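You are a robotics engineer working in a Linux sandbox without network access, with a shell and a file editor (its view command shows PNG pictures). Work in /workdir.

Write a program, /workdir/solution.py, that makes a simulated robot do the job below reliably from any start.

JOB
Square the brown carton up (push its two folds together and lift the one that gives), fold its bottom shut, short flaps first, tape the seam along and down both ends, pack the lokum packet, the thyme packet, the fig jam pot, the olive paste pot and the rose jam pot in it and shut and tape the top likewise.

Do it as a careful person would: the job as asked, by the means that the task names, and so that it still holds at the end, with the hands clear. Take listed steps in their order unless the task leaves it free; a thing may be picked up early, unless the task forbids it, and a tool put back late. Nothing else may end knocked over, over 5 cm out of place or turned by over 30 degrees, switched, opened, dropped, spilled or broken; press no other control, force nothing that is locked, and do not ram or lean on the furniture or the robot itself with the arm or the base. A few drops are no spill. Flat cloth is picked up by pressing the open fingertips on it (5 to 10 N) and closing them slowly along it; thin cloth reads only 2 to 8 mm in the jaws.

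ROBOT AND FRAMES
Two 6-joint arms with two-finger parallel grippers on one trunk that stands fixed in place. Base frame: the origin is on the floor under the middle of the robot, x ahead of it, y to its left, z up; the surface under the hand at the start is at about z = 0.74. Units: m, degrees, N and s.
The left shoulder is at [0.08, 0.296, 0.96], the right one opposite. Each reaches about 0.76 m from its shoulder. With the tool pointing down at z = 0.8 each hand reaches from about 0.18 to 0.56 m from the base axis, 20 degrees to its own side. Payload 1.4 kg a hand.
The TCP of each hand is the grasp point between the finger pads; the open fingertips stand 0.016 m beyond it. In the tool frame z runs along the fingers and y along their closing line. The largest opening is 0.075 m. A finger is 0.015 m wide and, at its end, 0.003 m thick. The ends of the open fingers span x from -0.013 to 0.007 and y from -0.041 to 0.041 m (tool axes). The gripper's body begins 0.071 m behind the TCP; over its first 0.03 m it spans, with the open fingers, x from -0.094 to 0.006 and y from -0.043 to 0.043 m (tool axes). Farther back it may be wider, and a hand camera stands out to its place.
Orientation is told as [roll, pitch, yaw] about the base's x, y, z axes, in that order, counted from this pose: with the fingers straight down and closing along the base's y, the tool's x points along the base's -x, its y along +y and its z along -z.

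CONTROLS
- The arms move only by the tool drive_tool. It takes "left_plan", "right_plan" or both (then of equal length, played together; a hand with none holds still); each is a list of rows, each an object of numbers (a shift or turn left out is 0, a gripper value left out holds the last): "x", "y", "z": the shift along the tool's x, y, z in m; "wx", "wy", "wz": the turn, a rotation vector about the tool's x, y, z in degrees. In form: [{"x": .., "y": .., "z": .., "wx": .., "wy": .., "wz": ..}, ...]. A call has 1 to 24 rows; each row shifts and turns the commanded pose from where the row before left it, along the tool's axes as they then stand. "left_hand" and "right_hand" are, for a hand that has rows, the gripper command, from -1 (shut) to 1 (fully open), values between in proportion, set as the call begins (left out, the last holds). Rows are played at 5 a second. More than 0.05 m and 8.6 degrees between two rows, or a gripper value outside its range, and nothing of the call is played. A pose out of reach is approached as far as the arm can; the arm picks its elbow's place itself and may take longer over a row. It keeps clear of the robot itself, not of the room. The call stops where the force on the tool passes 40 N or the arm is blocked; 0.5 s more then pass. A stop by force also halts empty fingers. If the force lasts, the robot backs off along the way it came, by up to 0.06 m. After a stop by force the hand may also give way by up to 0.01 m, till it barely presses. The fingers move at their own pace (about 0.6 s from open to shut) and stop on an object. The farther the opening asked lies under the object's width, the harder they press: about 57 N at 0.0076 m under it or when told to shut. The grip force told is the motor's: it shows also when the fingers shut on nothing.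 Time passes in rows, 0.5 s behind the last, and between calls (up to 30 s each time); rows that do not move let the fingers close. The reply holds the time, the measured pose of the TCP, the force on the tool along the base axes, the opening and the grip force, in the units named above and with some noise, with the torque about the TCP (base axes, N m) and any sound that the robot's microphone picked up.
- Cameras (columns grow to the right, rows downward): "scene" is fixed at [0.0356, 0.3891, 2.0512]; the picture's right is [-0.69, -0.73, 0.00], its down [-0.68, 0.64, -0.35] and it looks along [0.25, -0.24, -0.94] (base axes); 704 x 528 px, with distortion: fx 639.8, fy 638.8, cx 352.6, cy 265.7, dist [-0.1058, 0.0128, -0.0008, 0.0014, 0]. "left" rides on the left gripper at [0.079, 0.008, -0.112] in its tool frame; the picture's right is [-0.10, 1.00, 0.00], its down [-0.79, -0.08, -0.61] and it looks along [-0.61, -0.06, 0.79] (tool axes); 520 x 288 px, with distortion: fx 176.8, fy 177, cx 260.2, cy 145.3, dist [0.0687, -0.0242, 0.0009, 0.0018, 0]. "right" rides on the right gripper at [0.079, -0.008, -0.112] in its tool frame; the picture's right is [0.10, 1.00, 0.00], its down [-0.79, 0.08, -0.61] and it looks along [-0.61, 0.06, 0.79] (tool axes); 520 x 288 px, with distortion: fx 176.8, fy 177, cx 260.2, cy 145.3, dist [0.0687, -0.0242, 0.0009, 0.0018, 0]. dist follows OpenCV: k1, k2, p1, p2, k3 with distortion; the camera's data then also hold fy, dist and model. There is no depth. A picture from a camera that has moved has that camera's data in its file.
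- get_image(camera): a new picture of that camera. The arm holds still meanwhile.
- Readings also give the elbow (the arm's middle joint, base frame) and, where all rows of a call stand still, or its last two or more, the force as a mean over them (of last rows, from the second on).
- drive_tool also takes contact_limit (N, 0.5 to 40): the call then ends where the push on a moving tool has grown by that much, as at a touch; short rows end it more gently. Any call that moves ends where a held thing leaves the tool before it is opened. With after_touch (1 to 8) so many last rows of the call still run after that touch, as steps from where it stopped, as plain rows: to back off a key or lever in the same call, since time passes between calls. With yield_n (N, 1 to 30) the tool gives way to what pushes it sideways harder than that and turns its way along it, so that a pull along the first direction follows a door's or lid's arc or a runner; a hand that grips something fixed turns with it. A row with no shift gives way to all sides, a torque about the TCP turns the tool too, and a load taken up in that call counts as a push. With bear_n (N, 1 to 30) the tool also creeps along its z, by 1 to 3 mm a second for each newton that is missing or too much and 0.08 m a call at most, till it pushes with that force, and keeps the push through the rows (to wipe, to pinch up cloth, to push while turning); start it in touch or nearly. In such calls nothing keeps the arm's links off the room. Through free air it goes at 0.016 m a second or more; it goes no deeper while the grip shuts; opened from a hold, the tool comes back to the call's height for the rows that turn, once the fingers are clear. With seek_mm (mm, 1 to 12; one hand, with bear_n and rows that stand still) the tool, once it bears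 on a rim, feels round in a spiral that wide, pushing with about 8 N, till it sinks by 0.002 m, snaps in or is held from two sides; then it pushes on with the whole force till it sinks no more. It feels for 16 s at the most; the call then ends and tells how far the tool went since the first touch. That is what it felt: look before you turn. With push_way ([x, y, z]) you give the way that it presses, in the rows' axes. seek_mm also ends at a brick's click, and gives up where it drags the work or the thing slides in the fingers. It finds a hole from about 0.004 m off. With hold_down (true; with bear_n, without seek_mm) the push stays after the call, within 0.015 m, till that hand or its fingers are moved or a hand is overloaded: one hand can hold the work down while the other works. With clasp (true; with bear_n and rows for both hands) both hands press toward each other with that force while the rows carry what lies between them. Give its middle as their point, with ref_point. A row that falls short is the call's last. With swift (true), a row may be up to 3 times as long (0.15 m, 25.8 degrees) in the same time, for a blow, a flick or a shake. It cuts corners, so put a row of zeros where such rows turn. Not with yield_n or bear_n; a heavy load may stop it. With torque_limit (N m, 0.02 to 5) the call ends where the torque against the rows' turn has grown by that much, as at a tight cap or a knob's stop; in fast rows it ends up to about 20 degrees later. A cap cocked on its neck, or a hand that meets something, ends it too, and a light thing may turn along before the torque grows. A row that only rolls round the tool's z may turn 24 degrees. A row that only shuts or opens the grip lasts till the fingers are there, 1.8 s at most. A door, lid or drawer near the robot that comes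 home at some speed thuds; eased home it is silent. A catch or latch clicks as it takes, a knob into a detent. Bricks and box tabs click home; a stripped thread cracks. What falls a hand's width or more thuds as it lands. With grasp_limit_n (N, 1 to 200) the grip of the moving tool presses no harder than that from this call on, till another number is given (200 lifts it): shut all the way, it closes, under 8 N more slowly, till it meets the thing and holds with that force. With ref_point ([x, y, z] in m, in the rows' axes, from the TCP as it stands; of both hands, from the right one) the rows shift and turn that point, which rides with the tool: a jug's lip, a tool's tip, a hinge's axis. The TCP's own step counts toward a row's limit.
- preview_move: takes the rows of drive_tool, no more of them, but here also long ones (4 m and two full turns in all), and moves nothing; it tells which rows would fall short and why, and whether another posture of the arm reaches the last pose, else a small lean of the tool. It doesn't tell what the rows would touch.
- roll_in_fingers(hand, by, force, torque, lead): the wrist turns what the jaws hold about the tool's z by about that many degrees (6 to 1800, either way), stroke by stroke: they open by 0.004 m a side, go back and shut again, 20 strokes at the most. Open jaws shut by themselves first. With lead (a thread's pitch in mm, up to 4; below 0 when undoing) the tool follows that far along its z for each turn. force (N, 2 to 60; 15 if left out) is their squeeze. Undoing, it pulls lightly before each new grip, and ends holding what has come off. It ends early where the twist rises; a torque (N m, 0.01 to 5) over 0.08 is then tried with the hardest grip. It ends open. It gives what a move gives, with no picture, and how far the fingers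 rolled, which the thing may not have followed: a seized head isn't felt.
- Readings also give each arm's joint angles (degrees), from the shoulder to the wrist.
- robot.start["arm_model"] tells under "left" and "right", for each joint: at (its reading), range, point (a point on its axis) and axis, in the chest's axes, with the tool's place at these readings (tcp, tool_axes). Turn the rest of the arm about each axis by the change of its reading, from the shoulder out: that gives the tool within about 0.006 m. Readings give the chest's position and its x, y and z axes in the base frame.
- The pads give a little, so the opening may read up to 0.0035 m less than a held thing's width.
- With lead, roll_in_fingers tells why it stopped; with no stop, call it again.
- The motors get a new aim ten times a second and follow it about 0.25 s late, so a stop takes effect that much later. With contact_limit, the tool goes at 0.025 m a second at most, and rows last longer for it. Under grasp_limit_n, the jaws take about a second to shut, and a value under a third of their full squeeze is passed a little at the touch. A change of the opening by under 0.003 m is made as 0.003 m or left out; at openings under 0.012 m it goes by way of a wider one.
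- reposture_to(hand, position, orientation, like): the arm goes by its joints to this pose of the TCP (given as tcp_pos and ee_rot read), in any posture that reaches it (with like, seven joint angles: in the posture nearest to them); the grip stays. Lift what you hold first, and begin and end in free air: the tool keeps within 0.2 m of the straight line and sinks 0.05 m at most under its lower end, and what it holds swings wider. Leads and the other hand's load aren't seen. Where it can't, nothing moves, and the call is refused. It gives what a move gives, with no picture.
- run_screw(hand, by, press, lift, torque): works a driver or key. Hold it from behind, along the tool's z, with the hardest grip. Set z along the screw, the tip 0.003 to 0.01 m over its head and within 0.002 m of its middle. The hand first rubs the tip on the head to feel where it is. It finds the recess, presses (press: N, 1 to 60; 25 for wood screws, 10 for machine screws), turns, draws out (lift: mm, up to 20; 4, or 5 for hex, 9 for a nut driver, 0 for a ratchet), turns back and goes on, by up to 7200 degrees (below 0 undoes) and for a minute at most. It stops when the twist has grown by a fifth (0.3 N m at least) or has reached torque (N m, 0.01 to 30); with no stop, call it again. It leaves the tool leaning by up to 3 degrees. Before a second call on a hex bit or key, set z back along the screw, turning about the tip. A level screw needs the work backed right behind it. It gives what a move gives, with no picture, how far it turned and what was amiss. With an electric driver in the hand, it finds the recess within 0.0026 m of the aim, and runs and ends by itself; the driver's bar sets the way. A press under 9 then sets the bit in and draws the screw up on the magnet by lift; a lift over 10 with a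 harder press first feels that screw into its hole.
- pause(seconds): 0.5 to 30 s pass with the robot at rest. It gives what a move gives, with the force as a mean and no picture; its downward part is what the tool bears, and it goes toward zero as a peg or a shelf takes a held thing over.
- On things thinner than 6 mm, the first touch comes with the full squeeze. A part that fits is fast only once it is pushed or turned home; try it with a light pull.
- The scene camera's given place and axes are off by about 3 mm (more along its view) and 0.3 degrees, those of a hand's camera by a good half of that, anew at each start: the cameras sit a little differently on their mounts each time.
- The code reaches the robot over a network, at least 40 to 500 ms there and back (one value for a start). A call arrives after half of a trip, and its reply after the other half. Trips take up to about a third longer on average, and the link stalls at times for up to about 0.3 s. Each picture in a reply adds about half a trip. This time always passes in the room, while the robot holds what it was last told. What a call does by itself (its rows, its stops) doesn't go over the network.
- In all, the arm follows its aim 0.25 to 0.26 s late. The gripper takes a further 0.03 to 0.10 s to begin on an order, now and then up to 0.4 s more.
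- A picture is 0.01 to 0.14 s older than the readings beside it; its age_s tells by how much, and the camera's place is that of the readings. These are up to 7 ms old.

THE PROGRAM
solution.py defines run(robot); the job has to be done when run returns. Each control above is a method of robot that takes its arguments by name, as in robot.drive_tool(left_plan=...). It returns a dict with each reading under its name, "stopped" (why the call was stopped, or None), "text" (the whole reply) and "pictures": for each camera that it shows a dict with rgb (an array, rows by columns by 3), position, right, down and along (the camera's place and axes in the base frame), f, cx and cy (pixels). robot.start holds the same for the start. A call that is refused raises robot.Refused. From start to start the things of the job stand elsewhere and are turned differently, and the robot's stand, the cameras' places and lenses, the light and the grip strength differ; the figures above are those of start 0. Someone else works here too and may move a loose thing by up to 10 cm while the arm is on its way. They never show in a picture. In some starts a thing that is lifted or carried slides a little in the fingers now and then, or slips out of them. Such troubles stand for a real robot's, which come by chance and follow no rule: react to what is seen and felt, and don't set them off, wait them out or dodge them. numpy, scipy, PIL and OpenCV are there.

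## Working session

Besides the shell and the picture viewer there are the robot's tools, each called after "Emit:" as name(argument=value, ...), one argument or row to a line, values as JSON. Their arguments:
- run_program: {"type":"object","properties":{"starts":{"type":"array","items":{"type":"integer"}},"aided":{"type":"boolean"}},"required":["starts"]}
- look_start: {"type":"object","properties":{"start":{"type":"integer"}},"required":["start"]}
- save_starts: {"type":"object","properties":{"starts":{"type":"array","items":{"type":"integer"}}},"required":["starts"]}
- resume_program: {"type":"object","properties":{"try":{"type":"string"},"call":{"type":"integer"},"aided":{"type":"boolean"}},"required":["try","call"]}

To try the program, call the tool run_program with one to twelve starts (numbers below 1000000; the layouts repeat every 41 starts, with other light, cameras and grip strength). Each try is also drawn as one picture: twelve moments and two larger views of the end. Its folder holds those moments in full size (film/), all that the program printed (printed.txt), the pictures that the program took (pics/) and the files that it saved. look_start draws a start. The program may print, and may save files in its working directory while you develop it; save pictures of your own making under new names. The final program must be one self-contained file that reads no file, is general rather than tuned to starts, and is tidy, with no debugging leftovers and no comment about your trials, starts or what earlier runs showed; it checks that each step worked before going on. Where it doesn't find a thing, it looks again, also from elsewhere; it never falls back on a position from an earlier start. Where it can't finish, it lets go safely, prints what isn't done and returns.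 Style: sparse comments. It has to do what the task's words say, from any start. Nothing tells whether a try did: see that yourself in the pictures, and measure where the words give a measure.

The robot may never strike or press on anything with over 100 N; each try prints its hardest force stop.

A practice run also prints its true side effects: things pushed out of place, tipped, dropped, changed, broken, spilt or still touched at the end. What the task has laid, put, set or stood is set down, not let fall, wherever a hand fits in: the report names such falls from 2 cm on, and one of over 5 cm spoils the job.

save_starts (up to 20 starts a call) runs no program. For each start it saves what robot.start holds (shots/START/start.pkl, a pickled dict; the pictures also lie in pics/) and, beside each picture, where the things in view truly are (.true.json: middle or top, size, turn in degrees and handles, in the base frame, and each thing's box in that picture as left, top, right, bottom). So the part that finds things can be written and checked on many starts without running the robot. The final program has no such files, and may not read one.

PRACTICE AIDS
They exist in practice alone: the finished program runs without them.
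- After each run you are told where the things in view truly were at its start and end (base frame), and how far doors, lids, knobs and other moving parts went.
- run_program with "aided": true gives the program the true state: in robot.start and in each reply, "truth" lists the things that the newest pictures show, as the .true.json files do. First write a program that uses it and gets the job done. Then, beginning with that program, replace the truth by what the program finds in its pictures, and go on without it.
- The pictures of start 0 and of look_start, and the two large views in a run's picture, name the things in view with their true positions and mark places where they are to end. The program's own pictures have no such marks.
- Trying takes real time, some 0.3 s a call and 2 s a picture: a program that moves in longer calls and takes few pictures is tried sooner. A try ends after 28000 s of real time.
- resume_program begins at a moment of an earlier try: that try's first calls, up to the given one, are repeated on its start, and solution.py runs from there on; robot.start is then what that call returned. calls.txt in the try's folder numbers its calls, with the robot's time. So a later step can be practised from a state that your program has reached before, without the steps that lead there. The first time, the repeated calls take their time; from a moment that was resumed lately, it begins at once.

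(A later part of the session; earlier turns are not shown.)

View /workdir/runs/096_start5044/film.png

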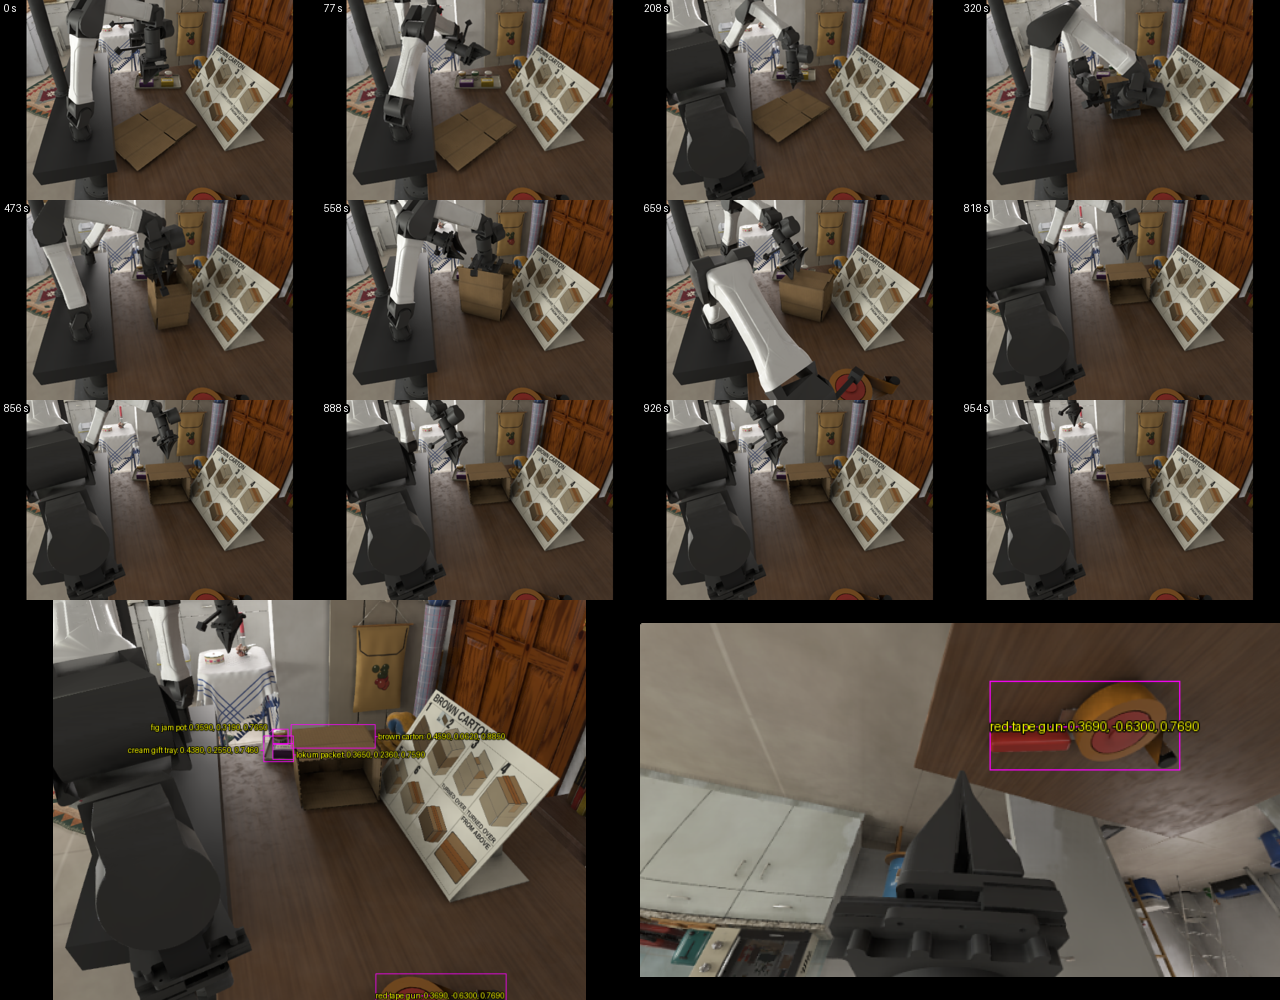

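View /workdir/runs/096_start6015/film.png

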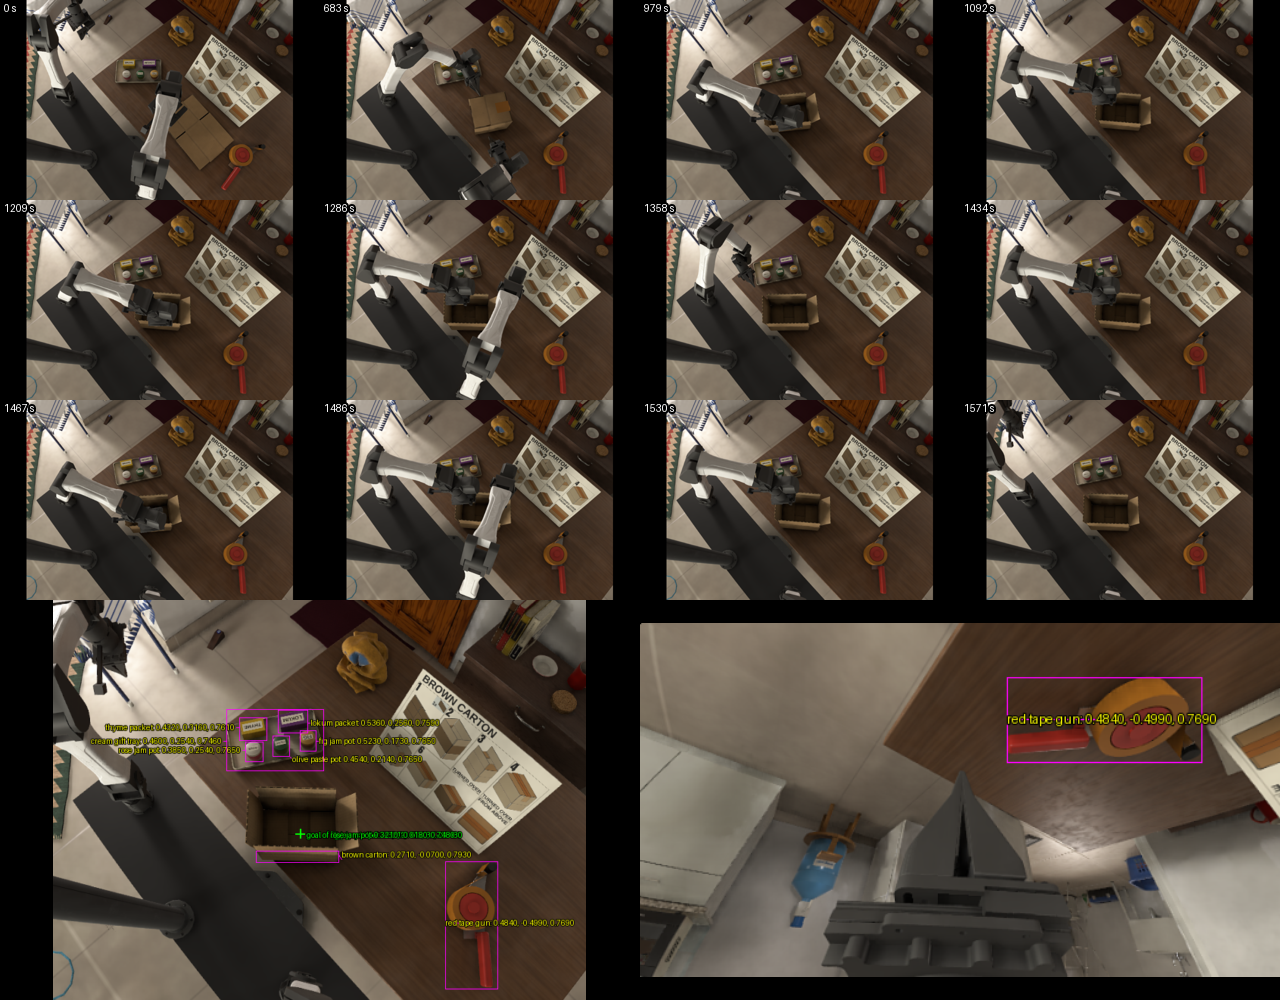

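```bash
cd /workdir && sed -n 1,430p steps.py
```

```text
from table import *

# ---------------------------------------------------------------- the job

def finger_at(point, R, width):
    """The pose that has the end of the lower finger at the point."""
    return tip_at(point, R, V(-0.001, -np.sign(R[2, 1]) * (width / 2 + 0.002), 0.016))


def flap_push(hinge, tool, angle, force=0, gap=0, radius=0.058, along=0, way=1):
    """The fingertips on a flap, to fold it in (way 1) or out (way -1). One that leans out is first pushed level."""
    face = hinge @ Pose(ry(angle) @ V(0, 0, FLAP), ry(max(angle, 0) if way > 0 else angle))
    return Aim(tip_at(face @ V(-CARD / 2 - way * (0.0065 + gap), along, radius - FLAP), tool), way * force * face.R[:, 0])


def flap_grip(carton, along, lean, flip):
    """The tool pinching the front flap."""
    flap = carton.hinge('front') @ Pose(R=ry(carton.flaps['front'] if carton.flaps['front'] > 12 else -3))
    return flap @ tip_at(V(-CARD / 2, along, FLAP - 0.025), rx(lean) @ rz(90 * flip) @ DOWN)


def gun_at(frame, y, z, lean, tilt=0):
    """The gun with its roller over the seam, its handle leaning the way it goes."""
    R = ry(tilt) @ -np.column_stack([V(0, sind(lean), cosd(lean)), V(0, cosd(lean), -sind(lean)), X])
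    return frame @ Pose(V(0, y, z) - R @ ROLLER, R)


SIDE_GRIPS = {'left': (0.05, -45, -1), 'right': (-0.05, 40, 1)}
FLAP_GRIPS = {'left': list(product((0, 0.03), range(-60, -19, 10), [-1])), 'right': list(product((-0.04, 0, 0.04), range(-40, 41, 10), (1, -1)))}
MISHAPS = (Trouble, LookupError, ValueError, cv2.error)
OTHER = {'left': 'right', 'right': 'left'}
SHORT = {'left': 'near', 'right': 'far'}
# Where the hand lets go of each good, across and along the carton.
SLOTS = {'lokum packet': (0.029, 0.033), 'thyme packet': (-0.029, 0.036), 'fig jam pot': (0, -0.02),
         'olive paste pot': (0.03, -0.064), 'rose jam pot': (-0.03, -0.064)}
SPARE_SLOTS = list(product((-0.03, 0.03), (0.033, -0.012, -0.064)))


def slot_lean(slot):
    return np.interp(slot[1], (-0.064, -0.02, 0.033), (30, 15, 3))


class Job(Tidier):
    ledge, begun, packed = 0.0045, (), ()

    def pin(self):
        """Pins the edge of the flat carton's lower layer, which stands out a little. False if the finger missed it."""
        def at(x, z):
            point = self.carton.frame @ V(x, 0.068, z)
            slope = np.clip((point[0] - 0.188) / 0.185, 0.3, 0.53)
            return finger_at(point, self.carton.frame.R @ axes(V(slope, 0, -np.sqrt(1 - slope ** 2)), x=Y), 0.002)

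        def height():
            return (self.left.pose @ finger_at(V(0, 0, 0), self.left.pose.R, 0.002).inv()).p[2] - TABLE

        self.approach('left', [0], lambda _: [at(-0.135, 0.045)], 0, self.see)
        self.reach('left', at(-0.14, 0.015))
        self.move('left', at(-0.138, 0), Aim(at(-0.138, 0), -10 * Z), speed=0.03, wait=1)
        table = height()
        z = table + 0.005
        self.move('left', Aim(at(-0.138, 0), -Z), at(-0.136, z), at(-0.123, z), speed=0.03, wait=1)
        hs = [height() - table]
        while height() < table + self.ledge and z < table + 0.016:
            z += 0.0012
            self.move('left', at(-0.122, z), wait=1)
            hs.append(height() - table)
        self.move('left', at(-0.114, z), speed=0.03, wait=1)
        hs.append(height() - table)
        self.move('left', Aim(at(-0.114, z - 0.003), 2 * self.carton.frame.R[:, 0] - 10 * Z), speed=0.03, wait=1)
        layers = round((height() - table) / CARD)
        self.note('pin', table, *hs, height() - table)
        self.ledge -= 0.0013 * np.sign(layers - 1)
        return layers == 1

    def open_flat(self):
        """Lifts the far fold while the lower layer is pinned, and bends the walls well past square."""
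        def under(y, z):
            return finger_at(frame @ V(-0.105, y, z), frame.R @ rz(np.interp(y, (-0.12, 0), (0, 15))) @ axes(Y - Z, x=-X), 0.075)

        def lift(angle, force):
            normal = V(0, sind(angle), cosd(angle))
            return Aim(under(*(V(0, -0.03, 0.0035) + 0.123 * V(0, -cosd(angle), sind(angle)) - 0.005 * normal)[1:]), force * frame.R @ normal)

        frame = self.carton.frame
        self.travel('right', under(-0.2, 0.06), 0.075)
        if pinned := self.pin():
            frame = self.carton.frame
            self.move('right', under(-0.2, 0.06), under(-0.195, 0.014), speed=0.08)
            self.move('right', Aim(under(-0.19, 0), -Z), Aim(under(-0.158, 0), frame.R[:, 1] - 0.5 * Z), speed=0.03, wait=1)
            self.move('right', *[lift(angle, 2) for angle in (8, 17, 30)], speed=0.03)
            self.move('right', *[lift(angle, 2.5) for angle in range(45, 121, 15)], speed=0.06, wait=8)
            self.move('right', lift(100, 1), lift(80, 1), lift(60, 0), lift(40, 0), lift(40, 0).pose + frame.R @ V(-0.02, -0.05, 0.05), speed=0.07)
            self.carton = self.carton.but(angle=55, keep='front')
        pose = self.left.aim.pose
        self.move('left', pose, pose + frame.R @ V(-0.012, 0, 0.02), pose + frame.R @ V(-0.05, 0.04, 0.1), speed=0.1)
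        self.see(loose=['angle'] if pinned else [])

    def stand_up(self):
        """Hooks the upper flap of the lying carton, pinches it and stands the carton up by it."""
        def at(frame, point, pitch, width=0):
            R = ry(pitch) @ axes(V(cosd(3), sind(3), 0), y=-Z)
            return frame @ tip_at(point + 0.026 * ry(pitch)[:, 0], R, V(-0.003, width / 2, 0.016))

        def hook(pitch, raised=0, width=0.05, shift=(-0.05, 0, -0.008)):
            edge = self.carton.hinge('back') @ V(-CARD / 2, 0, FLAP)
            point = tall * X + ry(raised) @ V(-tall, 0, edge[2] - TABLE)
            return at(on_table(*edge[:2], self.carton.place[2]), point + shift, pitch, width)

        tall = WALL + 2 * FLAP
        goal = on_table(self.fold_spot[0] + 0.025, self.fold_spot[1], 0)
        pitch = self.approach('right', range(25, 56, 3), lambda pitch: [hook(pitch)], 0.05, self.see, cost=float, ample=5)
        self.reach('right', hook(pitch))
        self.move('right', hook(pitch, shift=-0.008 * Z), speed=0.06)
        self.move('right', hook(pitch, 3, 0.022, 0), hook(25, 12, 0.022, 0), speed=0.07, grip={'right': 0.022})
        self.move('right', start := hook(25, 20, 0, 0), speed=0.07, grip={'right': 0}, wait=1, grasp_limit_n=200)
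        if self.right.width < 0.001:
            raise Trouble('the flap of the lying carton is not to be taken')
        end = at(goal, tall * Z, 84)
        upright = Carton('open', [*place_of(goal), self.carton.angle, 0, 0, 0, 0])
        self.or_else = [self.carton]
        self.carton = upright.but(upright.place + (goal.p + 0.018 * X - upright.hinge('back').p) * V(1, 1, 0))
        self.move('right', *[start.toward(end, t) + (0.008 + 0.03 * sind(180 * t) + 0.012 * (t < 1)) * Z for t in (0.25, 0.5, 0.75, 1)], wait=1)
        self.move('right', Aim(end, -1.0 * Z), speed=0.04, wait=1)
        self.move('right', end + 0.002 * Z, wait=1, grip={'right': 0.012})
        self.rig.jaws('right', 0.045)
        self.move('right', end + V(-0.015, 0, 0.045), end + V(-0.04, -0.15, 0.04))
        self.see(loose=['angle'])

    def square_up(self):
        for _ in range(9):
            if self.carton.stance != 'lying':
                return
            if self.carton.angle < 40:
                self.place_flat()
                self.open_flat()
            else:
                self.park('left')
                self.stand_up()
        raise Trouble('the flat carton does not open')

    def flap_aims(self, goal, grip):
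        poses = [flap_grip(self.carton.but(place), *grip) for place in (self.carton.place, self.carton.place if goal is None else goal)]
        return [back(poses[0], 0.025) + 0.03 * Z, *poses, back(poses[1], 0.025) + 0.03 * Z]

    def take_flap(self, hand, grips, goal=None):
        """Pinches the front flap, in a way that reaches the goal too."""
        aims = partial(self.flap_aims, goal)
        for _ in range(3):
            grip = self.approach(hand, grips, aims, 0.04, self.see, cost=lambda grip: 0.1 * abs(grip[1]) + 100 * abs(grip[0]))
            self.move(hand, *aims(grip)[:2], speed=0.08)
            if self.rig.jaws(hand, 0, 40) > 0.001:
                self.move(hand, Aim(aims(grip)[1], -1.5 * Z))
                return grip
            self.leave_flap(hand)
        raise Trouble('the front flap is not to be taken')

    def leave_flap(self, hand):
        pose = self.arms[hand].aim.pose
        self.move(hand, pose)
        self.rig.jaws(hand, 0.035)
        self.move(hand, back(pose, 0.025) + 0.03 * Z, speed=0.1)

    def lead(self, hand, grip, goal):
        """Slides the carton to a place by the flap that the hand holds."""
        way = [self.carton.but(place) for place in np.linspace(self.carton.place, goal, 4)]
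        self.follow(0.09, **{hand: [Aim(flap_grip(carton, *grip), -1.5 * Z) for carton in way[1:] + way[-1:]]})
        self.carton = way[-1]

    def is_at(self, place, slack=1):
        miss = place - self.carton.place
        return np.hypot(*miss[:2]) < 0.01 * slack and abs(miss[2]) < 3 * slack

    def shift(self, goal, slack=1):
        """Slides the standing carton to a place, with as many grips as that takes."""
        def handy(choice):
            hand, aims = choice[1], partial(self.flap_aims, self.carton.place + choice[0] * miss)
            return max(self.margin(hand, aims(grip), 0.04, self.space(skip=['carton'])) for grip in FLAP_GRIPS[hand])

        for attempt in range(6):
            if self.is_at(goal, slack + 0.3 * attempt):
                return
            miss = goal - self.carton.place
            share, hand = max(product((1, 0.5, 0.25), SIDE), key=lambda choice: min(handy(choice), 10))
            stage = self.carton.place + share * miss
            self.park(OTHER[hand])
            self.lead(hand, self.take_flap(hand, FLAP_GRIPS[hand], stage), stage)
            self.leave_flap(hand)
            self.see('scene', hand)
        raise Trouble('the carton does not get to its place')

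    def fold_short(self, hand):
        """Pushes a short flap in with both open fingers, which squares the walls too, and creases it."""
        def push(angle, force=0, gap=0):
            hinge = square.hinge(wall)
            lean, spin = np.interp(angle, (0, 120, 150), ((45, 34, 27), (32, 25, 24))[hand == 'right']), (3, 8)[hand == 'right']
            tool = turn(SIDE[hand] * spin * hinge.R @ ry(angle)[:, 0]) @ hinge.R @ leaning(0, lean)
            radius, along = np.interp(angle, (0, 90), (0.051, 0.058)), -SIDE[hand] * np.interp(angle, (30, 75), (0.012, 0.002))
            return flap_push(hinge, tool, angle, force, gap, radius, along)

        wall = SHORT[hand]
        for _ in range(3):
            square, start = self.carton.but(angle=90, keep='front'), np.clip(self.carton.flaps[wall] - 15, 0, 40)
            gap = 0.025 + 0.1 * max(0, cosd(self.carton.angle) / sind(self.carton.angle)) * (hand == 'right')
            self.travel(hand, push(start, 0, gap), 0.075)
            self.move(hand, push(start, 0, gap - 0.02), push(start, 2), *[push(angle, 4.5) for angle in (15, 30, 45) if angle > start], speed=0.06)
            self.move(hand, *[push(angle, 4.5) for angle in range(60, 121, 15)], speed=0.06, grip={hand: 0.05})
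            self.sweep({hand: push}, (130, 138, 144, 144), lambda _: 5, 7.5)
            self.note('crease', wall)
            self.robot.pause(seconds=15)
            self.move(hand, *map(push, (120, 100, 80)), push(50, 0, 0.02), push(50, 0, 0.02).pose + 0.03 * SIDE[hand] * square.frame.R[:, 1] + 0.04 * Z, speed=0.1)
            self.carton = square.but(**{wall: 88})
            self.see(loose=['angle', wall])
            if self.carton.flaps[wall] > 70:
                return
        raise Trouble(f'the {wall} short flap does not stay folded')

    def check_flap(self, wall, angle):
        """Sees how a long flap has settled; if not near this angle, once more from elsewhere."""
        self.carton = expected = self.carton.but(**{wall: angle})
        with suppress(Trouble):
            self.see('scene', 'left', loose=[wall])
        if self.carton is expected or abs(self.carton.flaps[wall] - angle) > 12:
            self.carton = expected
            self.look_over([wall])

    def bend_long(self, wall, most, lean, dwell):
        """Folds a long flap by its corner, pressing down so that the carton stays, and lets the crease set."""
        def at(angle, force=0, out=0):
            flap = self.carton.hinge(wall) @ Pose(R=ry(angle))
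            return Aim(back(flap @ tip_at(V(-CARD / 2, 0.076 * side, 0.053), rx(-lean * side) @ rz(-90 * side) @ DOWN), out), -force * Z)

        side, rest = 1 if wall == 'front' else -1, 0.56 * most
        for _ in range(4):
            self.approach('left', [0], lambda _: [at(self.carton.flaps[wall], out=0.045)], 0.035, lambda: self.see('scene', 'left'))
            angle = self.carton.flaps[wall]
            self.move('left', at(angle, out=0.045), at(angle), speed=0.07, wait=1)
            if self.rig.jaws('left', 0, 200) > 0.001:
                self.move('left', at(angle, 7), *[at(step, 7) for step in range(most % 13, most + 1, 13) if step > angle], speed=0.06, spin=25)
                self.note('crease', wall)
                self.robot.pause(seconds=dwell)
                self.move('left', at((most + rest) / 2, 4), at(angle := rest))
            self.rig.jaws('left', 0.03)
            self.move('left', at(angle, out=0.05), speed=0.08)
            self.check_flap(wall, 0.92 * angle)
            if self.carton.flaps[wall] > rest - 12:
                return
        raise Trouble(f'the {wall} long flap does not bend')

    def fold_back_flap(self):
        """The right hand holds both short flaps down till the back flap lies on them."""
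        def push(angle, force=0, gap=0):
            tool = self.carton.frame.R @ leaning(-145, 55) @ rz(-70)
            return flap_push(self.carton.hinge('back'), tool, angle, force, gap, np.interp(angle, (25, 88), (0.062, 0.049)), -0.005)

        def hold(up, force=0, aside=0):
            return Aim(self.carton.frame @ tip_at(V(-0.043 - 0.1 * max(up, 0), -aside, self.carton.rim + up), leaning(0, 14)), -force * Z)

        self.approach('right', [0], lambda _: [hold(0.085, aside=0.008)], 0.075, lambda: self.see('scene', 'right'))
        self.reach('right', hold(0.04, aside=0.008).pose, speed=0.08)
        self.move('right', hold(0.012, 1), hold(-0.009, 3.5), speed=0.05)
        self.carton = self.carton.but(far=96, near=96)
        if self.carton.flaps['back'] < 18:
            self.bend_long('back', 52, 63, 1)
        start = self.carton.flaps['back']
        self.approach('left', [0], lambda _: [push(start - 2, 0, 0.02)], 0, lambda: self.see('scene', 'left'))
        self.move('left', push(start - 2, 0, 0.02), push(start), speed=0.05)
        angles = [angle for angle in (36, 50, 65, 78, 88, 88) if angle > start]
        if self.sweep({'left': push}, angles, lambda angle: np.interp(angle, (25, 55, 90), (0, 4, 6.5)), 10, {'right': hold(-0.009, 3.5)}):
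            self.move('left', push(89, 10))
        self.note('crease', 'back')
        self.move('right', hold(0), hold(0.085), speed=0.1)
        self.carton = self.carton.but(back=89, far=90, near=90)
        self.park('right')
        self.robot.pause(seconds=6)
        self.move('left', push(75), push(50), push(35), push(30, 0, 0.03), speed=0.08)
        self.check_flap('back', 52)

    def press_back_flap(self):
        """Keeps the short flaps, which lie under the back flap, out of the front flap's way."""
        def press(angle, force=0, up=0):
            point = V(0.028, -0.04, self.carton.rim + CARD + 0.042 * cosd(angle) / sind(angle) + up)
            return Aim(self.carton.frame @ tip_at(point, leaning(10, 17)), -force * Z)

        self.park('left')
        self.approach('right', [0], lambda _: [press(50, up=0.03)], 0, lambda: self.see('scene', 'right'))
        self.reach('right', press(50, up=0.008).pose)
        self.move('right', press(60, 1), press(75, 3), press(88, 6), speed=0.05)
        self.carton = self.carton.but(back=88, far=90, near=90)

    def fold_bottom_shorts(self):
        """One hand holds the carton by its front flap while the other folds."""
        if self.carton.flaps['far'] < 60:
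            goal = self.carton.place + self.fold_spot - self.carton.but(angle=90, keep='front').place
            self.shift(goal, 10)
            self.lead('left', self.take_flap('left', [SIDE_GRIPS['left']]), goal)
            self.see()
            self.fold_short('right')
        if self.carton.flaps['near'] < 60:
            self.take_flap('right', [SIDE_GRIPS['right']])
            self.leave_flap('left')
            self.fold_short('left')
            self.leave_flap('right')

    def fold_longs(self):
        self.shift(self.tape_spots[self.carton.stance])
        for _ in range(3):
            if self.carton.flaps['back'] < 42:
                self.park('left')
                self.fold_back_flap()
        if self.carton.flaps['back'] < 42:
            raise Trouble('the back long flap does not stay folded')
        if self.carton.stance == 'sealed' or self.carton.flaps['front'] > 15:
            self.press_back_flap()
            self.bend_long('front', 82, 43, 12)
            self.move('right', pose := self.right.aim.pose, pose + 0.07 * Z, speed=0.1)
            self.carton = self.carton.but(back=53)
        else:
            self.bend_long('front', 82, 43, 12)

    def take_gun(self):
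        """Turns the lying gun so that the hand can take it the way that it tapes, and lifts it."""
        def aims(_):
            pose = lying_gun(self.places['tape gun']) @ TAPING_GRIP
            return [pose + 0.07 * Z, pose]

        def handy(place):
            poses = [lying_gun(place) @ grip + z * Z for grip in (TAPING_GRIP, gun_grip(-0.08, 25, -1)) for z in (0, 0.07)]
            return min(map(self.right.room, poses)) > 12

        for _ in range(3):
            if min(map(self.right.room, aims(0))) < 5:
                goal = next(filter(handy, self.spots('tape gun', range(-30, 91, 10))), None)
                if goal is None:
                    raise Trouble('there is no room to turn the tape gun')
                self.slide_gun(goal)
            self.travel('right', aims(0)[0], 0.06)
            self.locate('tape gun', 'right')
            if min(map(self.right.room, aims(0))) < 5 or aims(0)[0].gap(self.right.aim.pose)[0] > 0.02:
                continue
            self.reach('right', aims(0)[0])
            self.reach('right', aims(0)[1], speed=0.08)
            if 0.018 < self.rig.jaws('right', 0, 200) < 0.027:
                self.right.load = (4.5, TAPING_GRIP.inv() @ V(0.02, -0.005, 0))
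                return self.lift('right', 'tape gun', placed(TAPING_GRIP.inv(), GUN_BALLS), 0.1)
            self.rig.jaws('right', 0.06)
            self.move('right', aims(0)[0])
        raise Trouble('the tape gun is not to be taken')

    def check_hold(self):
        """The gun has to sit in the fingers as it was taken."""
        tool = self.right.pose
        seat = tool.inv() @ find_held_gun(self.views('right'), tool @ TAPING_GRIP.inv())
        self.note('seat', *(TAPING_GRIP @ seat @ ROLLER - ROLLER))
        if np.linalg.norm(TAPING_GRIP @ seat @ ROLLER - ROLLER) > 0.02:
            self.held['right'] = placed(seat, GUN_BALLS)
            raise Slipped('the tape gun has slid in the fingers')

    def hold_flaps(self):
        """Presses both long flaps down with the open left hand."""
        def press(angle, force):
            point = V(0, 0.05, self.carton.rim + CARD + 0.031 * cosd(angle) / sind(angle))
            return Aim(self.carton.frame @ tip_at(point, leaning(-90, 35)), -force * Z)

        self.approach('left', [0], lambda _: [press(45, 0).pose + 0.03 * Z], 0.075, lambda: self.see('scene', 'left'))
        self.move('left', press(45, 0), press(55, 2), press(70, 8), press(88, 14), speed=0.06, wait=1)
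        self.carton = self.carton.but(front=89, back=89, near=90, far=90)
        with suppress(Trouble):
            self.see('scene', 'left')
        self.carton, self.or_else = self.carton.but(front=90, back=90), [self.carton.but(front=45, back=53)]

    def run_tape(self):
        """Up the far wall, along the seam and down the near wall, where the blade cuts."""
        def roll(y, z, lean, ahead=0, down=0, tilt=0):
            return Aim(gun_at(frame, y, z, lean, tilt) @ TAPING_GRIP, frame.R @ V(0, ahead, -down), TAPING_GRIP.inv() @ ROLLER)

        def roller():
            return frame.inv() @ self.right.pose @ TAPING_GRIP.inv() @ ROLLER

        def unrolls(stop, force):
            """Rolls on to a place on the seam. Whether tape is heard to come off the reel."""
            y, lean = ((-0.055, 15), (-0.02, 28), (0.02, 42), (0.055, 55), (0.08, 62))[stop]
            self.follow(0.05, 1.5, right=[roll(y, roller()[2], lean, 0, force)])
            return re.search(r'heard:.*\brip', self.rig.reply['text'])

        def hold(force, up=0, out=0):
            return Aim(frame @ tip_at(V(out, -0.025, top + up), leaning(-150, 52)), force * frame.R @ V(0, 0.2, -1))

        frame, top = self.carton.frame, self.carton.rim + CARD
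        level = top + 0.007
        self.travel('right', roll(-0.14, level + 0.02, -5))
        self.check_hold()
        self.move('right', roll(-0.14, level + 0.02, -5), roll(-0.14, level - 0.07, -8), speed=0.08)
        self.move('right', roll(-0.118, level - 0.07, -8), roll(-0.118, level - 0.07, -8, 5), speed=0.04, wait=1)
        wall = roller()[1]
        self.note('gun wall', level - top, wall)
        if abs(wall + 0.115) > 0.022:
            raise Trouble('the roller does not find the far wall')
        self.follow(right=[roll(wall, level - depth, -6, 5) for depth in (0.06, 0.042, 0.03, 0.025)])
        wall = roller()[1]
        self.move('right', roll(wall, level - 0.025, -6), speed=0.04)
        for _ in range(3):
            self.move('right', roll(wall - 0.004, level - 0.02, -5), roll(wall - 0.002, level + 0.004, -5), speed=0.04)
            for _ in range(4):
                self.follow(drag=1, right=[roll(wall + 0.023, level + 0.004, -5)])
                if roller()[1] > wall + 0.02:
                    break
            self.follow(drag=2, right=[roll(wall + 0.028, level, -5, 0, 5.5)])
            if roller()[2] > level - 0.008:
                break
        else:
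            raise Trouble('the roller does not get over the edge')
        self.follow(drag=2, right=[roll(wall + 0.042, level, 5, 0, 7), roll(wall + 0.06, level + 0.002, 15, 0, 7.5)])
        self.note('gun top')
        pose = self.left.aim.pose
        self.move('left', pose, pose + frame.R @ V(0, 0.02, 0.022))
        self.move('left', frame @ tip_at(V(0.12, 0.07, top + 0.06), leaning(-120, 55)), grip={'left': 0})
        for stop, force in enumerate((8, 8, 7.5, 6.5), 1):
            if not unrolls(stop, force):
                for again in (stop - 1, max(stop - 2, 0), stop - 1, stop):
                    unrolls(again, 10)
        self.move('left', hold(0, 0.04, 0.06), hold(0, 0.025, 0.015), hold(0, 0.008))
        if not any(self.move('left', hold(0), hold(force), speed=0.05) for force in (14, 11, 8)):
            raise Trouble('the left hand cannot hold the carton')
        self.note('gun end')
        level = roller()[2]
        for y in np.arange(0.086, 0.14, 0.008):
            self.follow(drag=1.5, right=[roll(y, level, 65, 0, 4.8)])
            if roller()[2] < level - 0.012:
                break
        y, tilt = wall + 0.232, np.interp(frame.p[0], (0.39, 0.42), (7, 4))
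```

```bash
cd /workdir && sed -n 430,814p steps.py
```

```text
        y, tilt = wall + 0.232, np.interp(frame.p[0], (0.39, 0.42), (7, 4))
        for depth in np.arange(0.024, 0.06, 0.006):
            self.follow(drag=2.5, right=[roll(y + 0.005, level - depth, 66, tilt=tilt)])
            if roller()[2] < level - 0.025:
                break
        for depth in (0.03, 0.036, 0.042, 0.048):
            self.follow(drag=1.5, right=[roll(y, level - depth, 66, -2.5, tilt=tilt)])
            if roller()[2] < level - 0.027:
                break
        self.follow(drag=1.5, right=[roll(y, level - depth - 0.002, 66, -5.5, tilt=tilt)])
        y = roller()[1]
        if y < wall + 0.205 or roller()[2] > level - 0.012:
            raise Trouble('the roller does not find the near wall')
        self.follow(drag=2.5, right=[roll(y, level - depth, 71 - 180 * depth, -6, tilt=tilt + 60 * depth) for depth in (0.042, 0.054, 0.066)])
        self.note('gun down')
        self.follow(right=[roll(roller()[1], level - 0.066, lean, -4, tilt=tilt + 4) for lean in (48, 33)])
        y = roller()[1]
        self.move('left', hold(9))
        self.move('right', roll(y, level - 0.06, 50, -2, tilt=tilt + 1), roll(y + 0.006, level - 0.055, 55, tilt=tilt), speed=0.05)
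        self.move('left', hold(0), hold(0, 0.025, 0.015), hold(0, 0.04, 0.05))
        self.park('left')
        self.move('right', roll(y + 0.02, level - 0.04, 47, tilt=tilt), roll(y + 0.028, level + 0.02, 42), speed=0.08)

    def check_tape(self):
        """Whether the tape lies along the seam and down both ends. It shows badly in glare, so there are several looks."""
        for part, hand in (('top', 'left'), ('near', 'left'), ('far', 'right')):
            patches = tape_patches(self.carton, part)
            points = np.vstack([patch @ (0.035 * CORNERS * V(1, 0.4, 0)) for patch in patches])
            seen, before = [[tape_contrast(view, patch) for patch in patches] for view in self.views('scene')], []
            while np.max(seen, 0).min() < 0.08 and len(before) < 3:
                self.watch(hand, points, 0.26, before, patches[0].R[:, 2])
                seen += [[tape_contrast(view, patch) for patch in patches] for view in self.views(hand)]
                before.append(self.camera_place(hand))
            self.note('tape', part, np.round(seen, 2).tolist())
            if ((np.max(seen, 0) < 0.08) & ((np.array(seen) >= 0).sum(0) > 1)).any():
                return False
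        return True

    def tape(self):
        shut = self.carton.stance in self.begun and self.carton.flaps['front'] > 75
        if shut and self.check_tape():
            return
        spot = self.tape_spots[self.carton.stance]
        if not shut:
            self.shift(spot, 2.3)
        elif not self.is_at(spot, 2.3):
            self.nudge(spot)
        self.take_gun()
        self.hold_flaps()
        if not self.is_at(spot, 4):
            raise Trouble('the carton is not in its place for taping')
        self.begun += (self.carton.stance,)
        self.run_tape()
        self.put_down('right')
        self.park('right')
        self.look_over()
        if self.carton.flaps['front'] < 75 or not self.check_tape():
            raise Trouble('the tape does not lie right')

    def drag_shut(self, goal):
        self.park('left')
        behind = self.carton.frame.R.T @ unit((self.carton.place - goal) * V(1, 1, 0))
        self.drag(goal, self.carton.rim + CARD, [0.025 * behind[:2]], (WIDE / 2, LONG / 2))

    def nudge(self, goal):
        """Brings the shut carton to a place by pushes on its walls, off their middle to turn it."""
        def contact(wall, offset):
            return rz(wall) @ V(-CARD, 0, 0) + rz(wall) @ V(-1, offset, 0) * V(WIDE, LONG, 0) / 2

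        def change(wall, offset, length):
            lever = np.cross(Z, contact(wall, offset)) / 0.085
            slide = length * np.linalg.solve(np.eye(3) + np.outer(lever, lever), rz(wall)[:, 0])
            return self.carton.frame.R @ slide + np.degrees(lever @ slide / 0.085) * Z

        def aims(wall, offset, length, option):
            spot = self.carton.frame @ Pose(contact(wall, offset) + (self.carton.rim - 0.018) * Z, rz(wall))
            return [spot @ tip_at(V(x, 0, z), tool(*option)) for x, z in ((-0.022, 0.045), (-0.022, 0), (length - 0.005, 0))]

        def tool(azimuth, lean, roll):
            return leaning(azimuth, lean) @ rz(roll)

        def hands(wall, offset, length):
            return [hand for hand in SIDE if self.choose(hand, options, partial(aims, wall, offset, length), 0, space, ample=1)]

        edge, space = Space([(Pose((0.1, 0, -0.08)), V(0.1, 0.2, 0.1))]), self.space(skip=['carton'])
        options = [option for option in product((0, -40, 40, -75, 75), (10, 25, 40), range(0, 360, 45))
                   if edge.clearance(placed(tip_at(-0.005 * X, tool(*option)), hand_balls(0))).min() > -0.008]
        pushes = list(product(range(0, 360, 90), (0, -0.4, 0.4, -0.8, 0.8), (0.008, 0.016, 0.028, 0.045)))
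        if np.hypot(*(goal - self.carton.place)[:2]) > 0.05:
            self.drag_shut(goal)
        for attempt in range(12):
            if self.is_at(goal, 1.1 + 0.1 * attempt):
                return
            changes = np.array([change(*push) for push in pushes])
            left = (goal - self.carton.place - changes) / V(0.01, 0.01, 2.5)
            then = np.linalg.norm(left[:, None] - changes / V(0.01, 0.01, 2.5), axis=2).min(1)
            ranked = [pushes[k] for k in np.argsort(np.minimum(np.linalg.norm(left, axis=1), then + 0.6) + 0.2 * np.linalg.norm(left, axis=1))]
            push, hand = next(((push, hand) for push in ranked[:30] for hand in hands(*push)), (None, None))
            if push is None:
                break
            self.park(OTHER[hand])
            way = aims(*push, self.approach(hand, options, partial(aims, *push), 0, lambda: self.see('scene', hand), cost=lambda option: 0.1 * abs(option[0])))
            self.reach(hand, way[1])
            self.move(hand, Aim(way[2], 0.6 * unit(way[2].p - way[1].p)), speed=0.04, wait=1)
            self.move(hand, *[pose + way[2].p - way[1].p - 0.02 * unit(way[2].p - way[1].p) for pose in way[1::-1]], speed=0.08)
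            self.carton = self.carton.but(self.carton.place + change(*push))
            self.note('nudge', hand, push, self.carton.place.round(3))
            self.see('scene', hand)
        raise Trouble('the carton does not get to its place')

    def tip_over(self, force, askew):
        """Lifts the carton between two fingertips beside its centre of weight, so that it swings a quarter turn. They grip only when nearly level."""
        def pivot(hand, option, y, z, gap=0, force=0):
            side, point = SIDE[hand], V(0, 0, 0.016)
            pose = tip_at(V(side * (WIDE / 2 + CARD + gap), y, z), leaning(90 + 90 * side + option[0], 78) @ rz(option[1]), point)
            return Aim(self.carton.frame @ pose, -side * force * self.carton.frame.R[:, 0], point)

        def aims(hand, option, stages=1):
            return [pivot(hand, option, *at) for y, z, top in grips[:stages] for at in ((y, z, 0.025), (y, z), (y - 0.02, top), (y - 0.02, 0.103, 0.025))]

        def both(*way, **options):
            self.rig.move(**{hand: [pivot(hand, chosen[hand], *at) for at in way] for hand in SIDE}, **options)
            self.note('tips', way[-1])

        def space():
            return self.space(skip=['carton'], more=[(self.carton.frame @ Pose((0, 0, 0.15)), V(WIDE / 2 - 0.002, LONG / 2 + 0.05, 0.16))])

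        first = self.carton.stance == 'open'
        grips = [(0.04, 0.115, 0.2), (0.07, 0.1035, 0.172)] if first else [(0.057, 0.1035, 0.172)]
        (y, z, top), chosen, options = grips[0], {}, list(product((0, 5, 10, 15, 20), (0, -15, 15)))
        square = [option for option in options if option[0] <= askew]
        if first and not all(self.choose(hand, square, partial(aims, hand, stages=2), 0, space()) for hand in SIDE):
            self.nudge(self.turn_spot)
            self.park('left')
            self.park('right')
        for hand in SIDE:
            chosen[hand] = self.approach(hand, options, partial(aims, hand), 0, lambda: self.see('scene', hand), space=space(),
                                         cost=lambda option: 0.25 * abs(option[0] - 5) + 0.1 * abs(option[1]), ample=10)
        self.note('chosen', chosen)
        for hand in SIDE:
            self.reach(hand, pivot(hand, chosen[hand], y, z, 0.012).pose)
        both((y, z, 0.002), (y, z, 0, force), speed=0.04, wait=1)
        both((y - 0.01, z + 0.04, 0, force), (y - 0.02, top, 0, force), speed=0.06, wait=10)
        both((y - 0.02, top - 0.05, 0, force), (y - 0.02, 0.103, 0, force), speed=0.05)
        both((y - 0.02, 0.103), (y - 0.02, 0.106, 0.025), speed=0.05)
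        ends = (('tipped', 0.013), ('open', -0.02), ('sealed', 0.06)) if first else (('sealed', 0.037), ('tipped', -0.02))
        self.carton, *self.or_else = [Carton(stance, [*place_of(self.carton.frame @ Pose(along * Y))[:2], self.carton.place[2],
                                                      *((93, 0, 0, 0, 0) if stance == 'sealed' else (87, 90, 90, 90, 90))]) for stance, along in ends]
        self.see()

    def turn_over(self):
        for attempt, force in enumerate((5, 5, 4, 6, 3.5, 5)):
            if self.carton.stance != 'sealed':
                self.tip_over(force, 5 if attempt else 15)
        if self.carton.stance != 'sealed':
            raise Trouble('the carton does not turn over')

    def splay(self):
        """Bends the short flaps outward, to make room for the hand."""
        def push(hand, angle, force=0, gap=0):
            azimuth, leans = ((-90, (17, 3)), (-30, (np.interp(self.pack_spot[0], (0.37, 0.395), (12, 18)), 25)))[hand == 'right']
            tool = self.carton.frame.R @ leaning(azimuth, np.interp(-angle, (0, 70), leans))
            return flap_push(self.carton.hinge(SHORT[hand]), tool, angle, force, gap, np.interp(-angle, (0, 40), (0.054, 0.048)), way=-1)

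        for hand in SIDE:
            self.approach(hand, [0], lambda _: [push(hand, 0, 0, 0.012).pose + 0.04 * Z], 0, lambda: self.see('scene', hand))
        self.rig.move(**{hand: [push(hand, 0, 0, 0.012).pose + 0.04 * Z, push(hand, 0, 0, 0.012), push(hand, 0)] for hand in SIDE}, speed=0.07)
        self.sweep({hand: partial(push, hand) for hand in SIDE}, range(-10, -71, -15), lambda angle: np.interp(-angle, (0, 20, 70), (0, 3, 4.5)), 7)
        self.robot.pause(seconds=6)
        self.rig.move(**{hand: [push(hand, -55), push(hand, -25), push(hand, -25).pose + 0.05 * Z] for hand in SIDE}, speed=0.1)
        self.carton = self.carton.but(near=-39, far=-39)
        self.see(loose=['near', 'far'])

    def make_ready(self):
        """Has the carton stand wide open where the left hand reaches into it."""
        for _ in range(4):
            wide = max(self.carton.flaps['near'], self.carton.flaps['far']) < -22
            self.shift(self.pack_spot, 1 + 0.8 * wide)
            if wide:
                return self.park('right')
            self.splay()
        raise Trouble('the short flaps do not stay out of the way')

    def picks(self, name, skip):
        """The ways to pick a good for packing, as `choose` takes them."""
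        def aims(option):
            pose = good_grip(name, self.places[name], *option)
            return [back(pose, 0.06), pose, pose + 0.06 * Z]

        return dict(hand='left', options=good_grips(name, self.places[name]), aims=aims, width=2 * GOODS[name][1][1] + 0.024,
                    space=self.space('left', (*skip, 'tray'), TRUNK_AIR), cost=lambda option: 0.3 * abs(option[1] - slot_lean(SLOTS[name])))

    def retrieve(self, name):
        """Stands a fallen good upright where it can be picked; the carton is moved aside for that. One that is stuck in the carton stays there."""
        def footprint(place):
            return box_balls(on_table(*place) + 0.01 * Z, V(0.035, 0.035, 0.001), 0.012)

        def tipping_places(tip):
            places = [V(*self.pack_spot[:2], 0) + shift for shift in product((0, 0.04, -0.03), (0.08, 0.04, 0.12, 0), range(0, 360, 15))]
            clear = self.space(skip=('table', name))
            return [place for place in places if clear.clearance(footprint(place)).min() > 0 and self.choose(**self.regrip(name, [place], tip, place))][:16]

        for _ in range(7):
            self.look_for(name)
            lie, self.lost[name] = self.lies[name], 0.12
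            in_the_way = Space(self.carton.but(self.pack_spot).plates()).clearance(footprint(self.places[name])).min() < 0.01
            if lie == UPRIGHT and (name in self.on_tray() or not in_the_way and self.choose(**self.picks(name, GOODS))):
                return
            if (abs(self.carton.frame.inv() @ V(*self.places[name][:2], TABLE)) < (WIDE / 2, LONG / 2, 1)).all():
                if not self.carry(name, [self.homes[name]]):
                    del self.places[name]
                    return
            elif not self.is_at(aside := self.pack_spot - 0.19 * Y, 3):
                self.shift(aside, 2.5)
                self.park('right')
            elif lie == UPRIGHT:
                if not self.carry(name, [self.homes[name]]):
                    return
            else:
                tips = (84, 68) if GOODS[name][2] else (55,)
                goals = tipping_places(tips[-1])
                if not any(self.carry(name, goals, tip) for tip in (*tips, 0)):
                    break
        raise Trouble(f'the fallen {name} is not to be set upright')

    def stow(self, name):
        """Sets the good down in the carton: in its own slot, else in a free one, else where it comes to rest lowest."""
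        def put(x, y, z, lean):
            return self.carton.frame @ tip_at(V(x, y, z + 2 * half[2] - 0.011), ry(-400 * x) @ leaning(-90, lean), HOLD)

        def discs(x, y):
            return tuple(V(x, y + along) for along in ((0,) if is_round else (0.002, 0.034)))

        def crowding(slot):
            overlaps = [max(0, 0.044 - np.linalg.norm(a - b)) for a in discs(*slot) for b in self.packed]
            return sum(overlaps) + 0.03 * np.linalg.norm(V(*slot) - SLOTS[name])

        def lower(slot):
            (x, y), lean = slot, slot_lean(slot)
            way = [over, put(0, np.clip(y, -0.04, 0), 0.12, max(lean, 15)), put(0.8 * x, y, 0.062, lean)]
            self.move('left', *way, speed=0.08)
            self.reach('left', way[-1], 0.003)
            self.move('left', put(x, y, 0.02, lean), Aim(put(x, y, 0.013, lean), -Z), speed=0.05, wait=1)
            self.note('put', name)
            heights[slot] = (self.left.tip - self.left.aim.pose @ TIP)[2]
            return way[::-1]

        (_, half, is_round), heights = GOODS[name], {}
        self.travel('left', put(0, -0.03, 0.195, 25))
        self.see('scene', 'left')
        if not self.is_at(self.pack_spot, 3.5):
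            raise Trouble('the carton is not in its place for packing')
        over = put(0, -0.03, 0.195, 25)
        for slot in sorted([SLOTS[name], *SPARE_SLOTS], key=crowding)[:5]:
            way_out = lower(slot)
            if heights[slot] < 0.016:
                break
            self.move('left', *way_out, speed=0.12)
        else:
            if min(heights.values()) > 0.04:
                raise Trouble(f'there is no room for the {name} in the carton')
            way_out = lower(min(heights, key=heights.get))
        point = self.left.pose @ HOLD
        self.unload('left')
        self.rig.jaws('left', self.left.width + 0.012)
        self.move('left', *way_out, speed=0.12)
        self.note('left', name)
        self.see('scene', 'left')
        self.packed += discs(*(self.carton.frame.inv() @ point)[:2])

    def pack_good(self, name):
        if name in self.lost and name in self.places:
            self.retrieve(name)
        if name not in self.places:
            return
        self.make_ready()
        self.lost[name] = 0.12
        self.homes.setdefault(name, self.places[name])
        if self.choose(**self.picks(name, GOODS)) is None and name in self.on_tray():
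            self.find_goods(self.places['tray'], self.on_tray())
            self.clear_tray()
        how = self.picks(name, [name] if self.choose(**self.picks(name, [name])) else GOODS)
        self.take_good(name, *how['aims'](self.approach(look=lambda: self.locate(name, 'left'), **how))[:2])
        self.stow(name)

    def fold_top_shorts(self):
        def push(hand, angle, force=0, gap=0):
            lean = np.interp(angle, (-20, 40, 100, 145), (0, 38, 38, 30))
            tool = leaning(-90, lean) if hand == 'left' else ry(-np.interp(self.pack_spot[0], (0.37, 0.395), (12, 23))) @ rx(lean) @ leaning(55, 0)
            return flap_push(self.carton.hinge(SHORT[hand]), self.carton.frame.R @ tool, angle if hand == 'left' else min(angle, 122), force, gap, 0.053)

        start = min(self.carton.flaps['near'], self.carton.flaps['far'])
        for hand in SIDE:
            self.approach(hand, [0], lambda _: [push(hand, start, 0, 0.018)], 0, lambda: self.see('scene', hand))
        self.rig.move(**{hand: [push(hand, start, 0, 0.018), push(hand, start)] for hand in SIDE}, speed=0.06)
        self.sweep({hand: partial(push, hand) for hand in SIDE}, [*np.arange(start + 12, 135, 18), 142, 150],
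                   lambda angle: np.interp(angle - start, (0, 20, 130), (0, 3, 4.5)), 7)
        self.robot.pause(seconds=12)
        self.rig.move(**{hand: [*(push(hand, angle) for angle in (130, 110, 90)), push(hand, 60, 0, 0.01),
                                push(hand, 60, 0, 0.01).pose + 0.04 * Z + 0.02 * SIDE[hand] * self.carton.frame.R[:, 1]] for hand in SIDE}, speed=0.1)
        self.carton = self.carton.but(near=90, far=72)
        self.see(loose=['near', 'far'])
        if min(self.carton.flaps['near'], self.carton.flaps['far']) < 55:
            raise Trouble('the short flaps do not stay folded')

    def put_back(self):
        """The carton makes way for the tray, and after a failure for the hand too."""
        self.slide_gun(self.homes['tape gun'])
        if 'tray' in self.homes:
            home = Space([(on_table(*self.homes['tray']), BULK['tray'])])
            for shift in np.arange(0.05 * bool(self.failed), 0.3, 0.02):
                goal = self.carton.place - shift * Y
                if home.clearance(box_balls(on_table(*goal), V(WIDE / 2, LONG / 2, 0.001), 0.012)).min() > 0.015:
                    break
            if shift:
                self.drag_shut(goal)
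            self.park('right')
            self.slide_tray(self.homes['tray'])
        for hand in SIDE:
            self.park(hand)

    def let_go(self):
        """Eases off, puts down what the hands carry and takes them clear."""
        for hand, arm in self.arms.items():
            if hand in self.taken and not (arm.grips and arm.width > 0.5 * arm.carries):
                name, place, _ = self.taken[hand]
                self.places[name] = V(*(place + arm.tip)[:2] / 2, place[2])
                self.lost[self.unload(hand)] = 0.15 + np.hypot(*(place - arm.tip)[:2]) / 2
            arm.rebase()
            self.move(hand, arm.aim.pose, wait=1)
            if hand in self.taken:
                continue
            if arm.grips:
                self.rig.jaws(hand, arm.width + 0.022)
            self.move(hand, back(arm.aim.pose, 0.04) + 0.04 * Z, speed=0.08)
        for hand in sorted(SIDE, key=self.taken.__contains__):
            if hand in self.taken:
                self.put_down(hand)
            self.park(hand)

    def recover(self):
        self.let_go()
        if 'unknown' not in self.things:
            self.look_over(() if min(self.carton.flaps.values()) > 85 else ('angle', *WALLS))
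            if 'tape gun' in self.lost:
                self.watch('right', ring(V(*self.places['tape gun'][:2], TABLE), 0.7 * self.lost['tape gun'], 0.03), 0.35)
                self.locate('tape gun', 'right', radius=self.lost['tape gun'])
                del self.lost['tape gun']
            self.park('left')

    def do(self, step):
        """Does a step; after a mishap it lets go, looks at how things stand and goes on from there."""
        mishaps, self.failed = 0, []
        while True:
            try:
                if mishaps:
                    self.recover()
                return step()
            except MISHAPS + (self.robot.Refused,) as trouble:
                self.note('trouble', trouble)
                mishaps += 0.4 if isinstance(trouble, Slipped) else 1
                self.failed += [self.tried] * (not isinstance(trouble, Slipped))
                if mishaps >= 4:
                    raise Trouble(trouble) from trouble

    def note(self, *words):
        pass


def run(robot):
    job = Job(robot)
    steps = [(job.look_round, 'finding the things'), (job.clear_tray, 'making room'), (job.square_up, 'squaring the carton up'),
             (job.fold_bottom_shorts, 'the short bottom flaps'), (job.fold_longs, 'the long bottom flaps'), (job.tape, 'taping the bottom'),
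             (job.turn_over, 'turning the carton over'), *((partial(job.pack_good, name), f'packing the {name}') for name in SLOTS),
             (job.fold_top_shorts, 'the short top flaps'), (job.fold_longs, 'the long top flaps'), (job.tape, 'taping the top'),
             (job.put_back, 'putting the tape gun and the tray back')]
    for done, (step, _) in enumerate(steps):
        try:
            job.do(step)
        except Trouble as trouble:
            with suppress(*MISHAPS, robot.Refused):
                job.let_go()
            print(f'Stopped: {trouble}. Not done: ' + ', '.join(what for _, what in steps[done:]) + '.')
            return
    print('The carton is packed and taped.')
```

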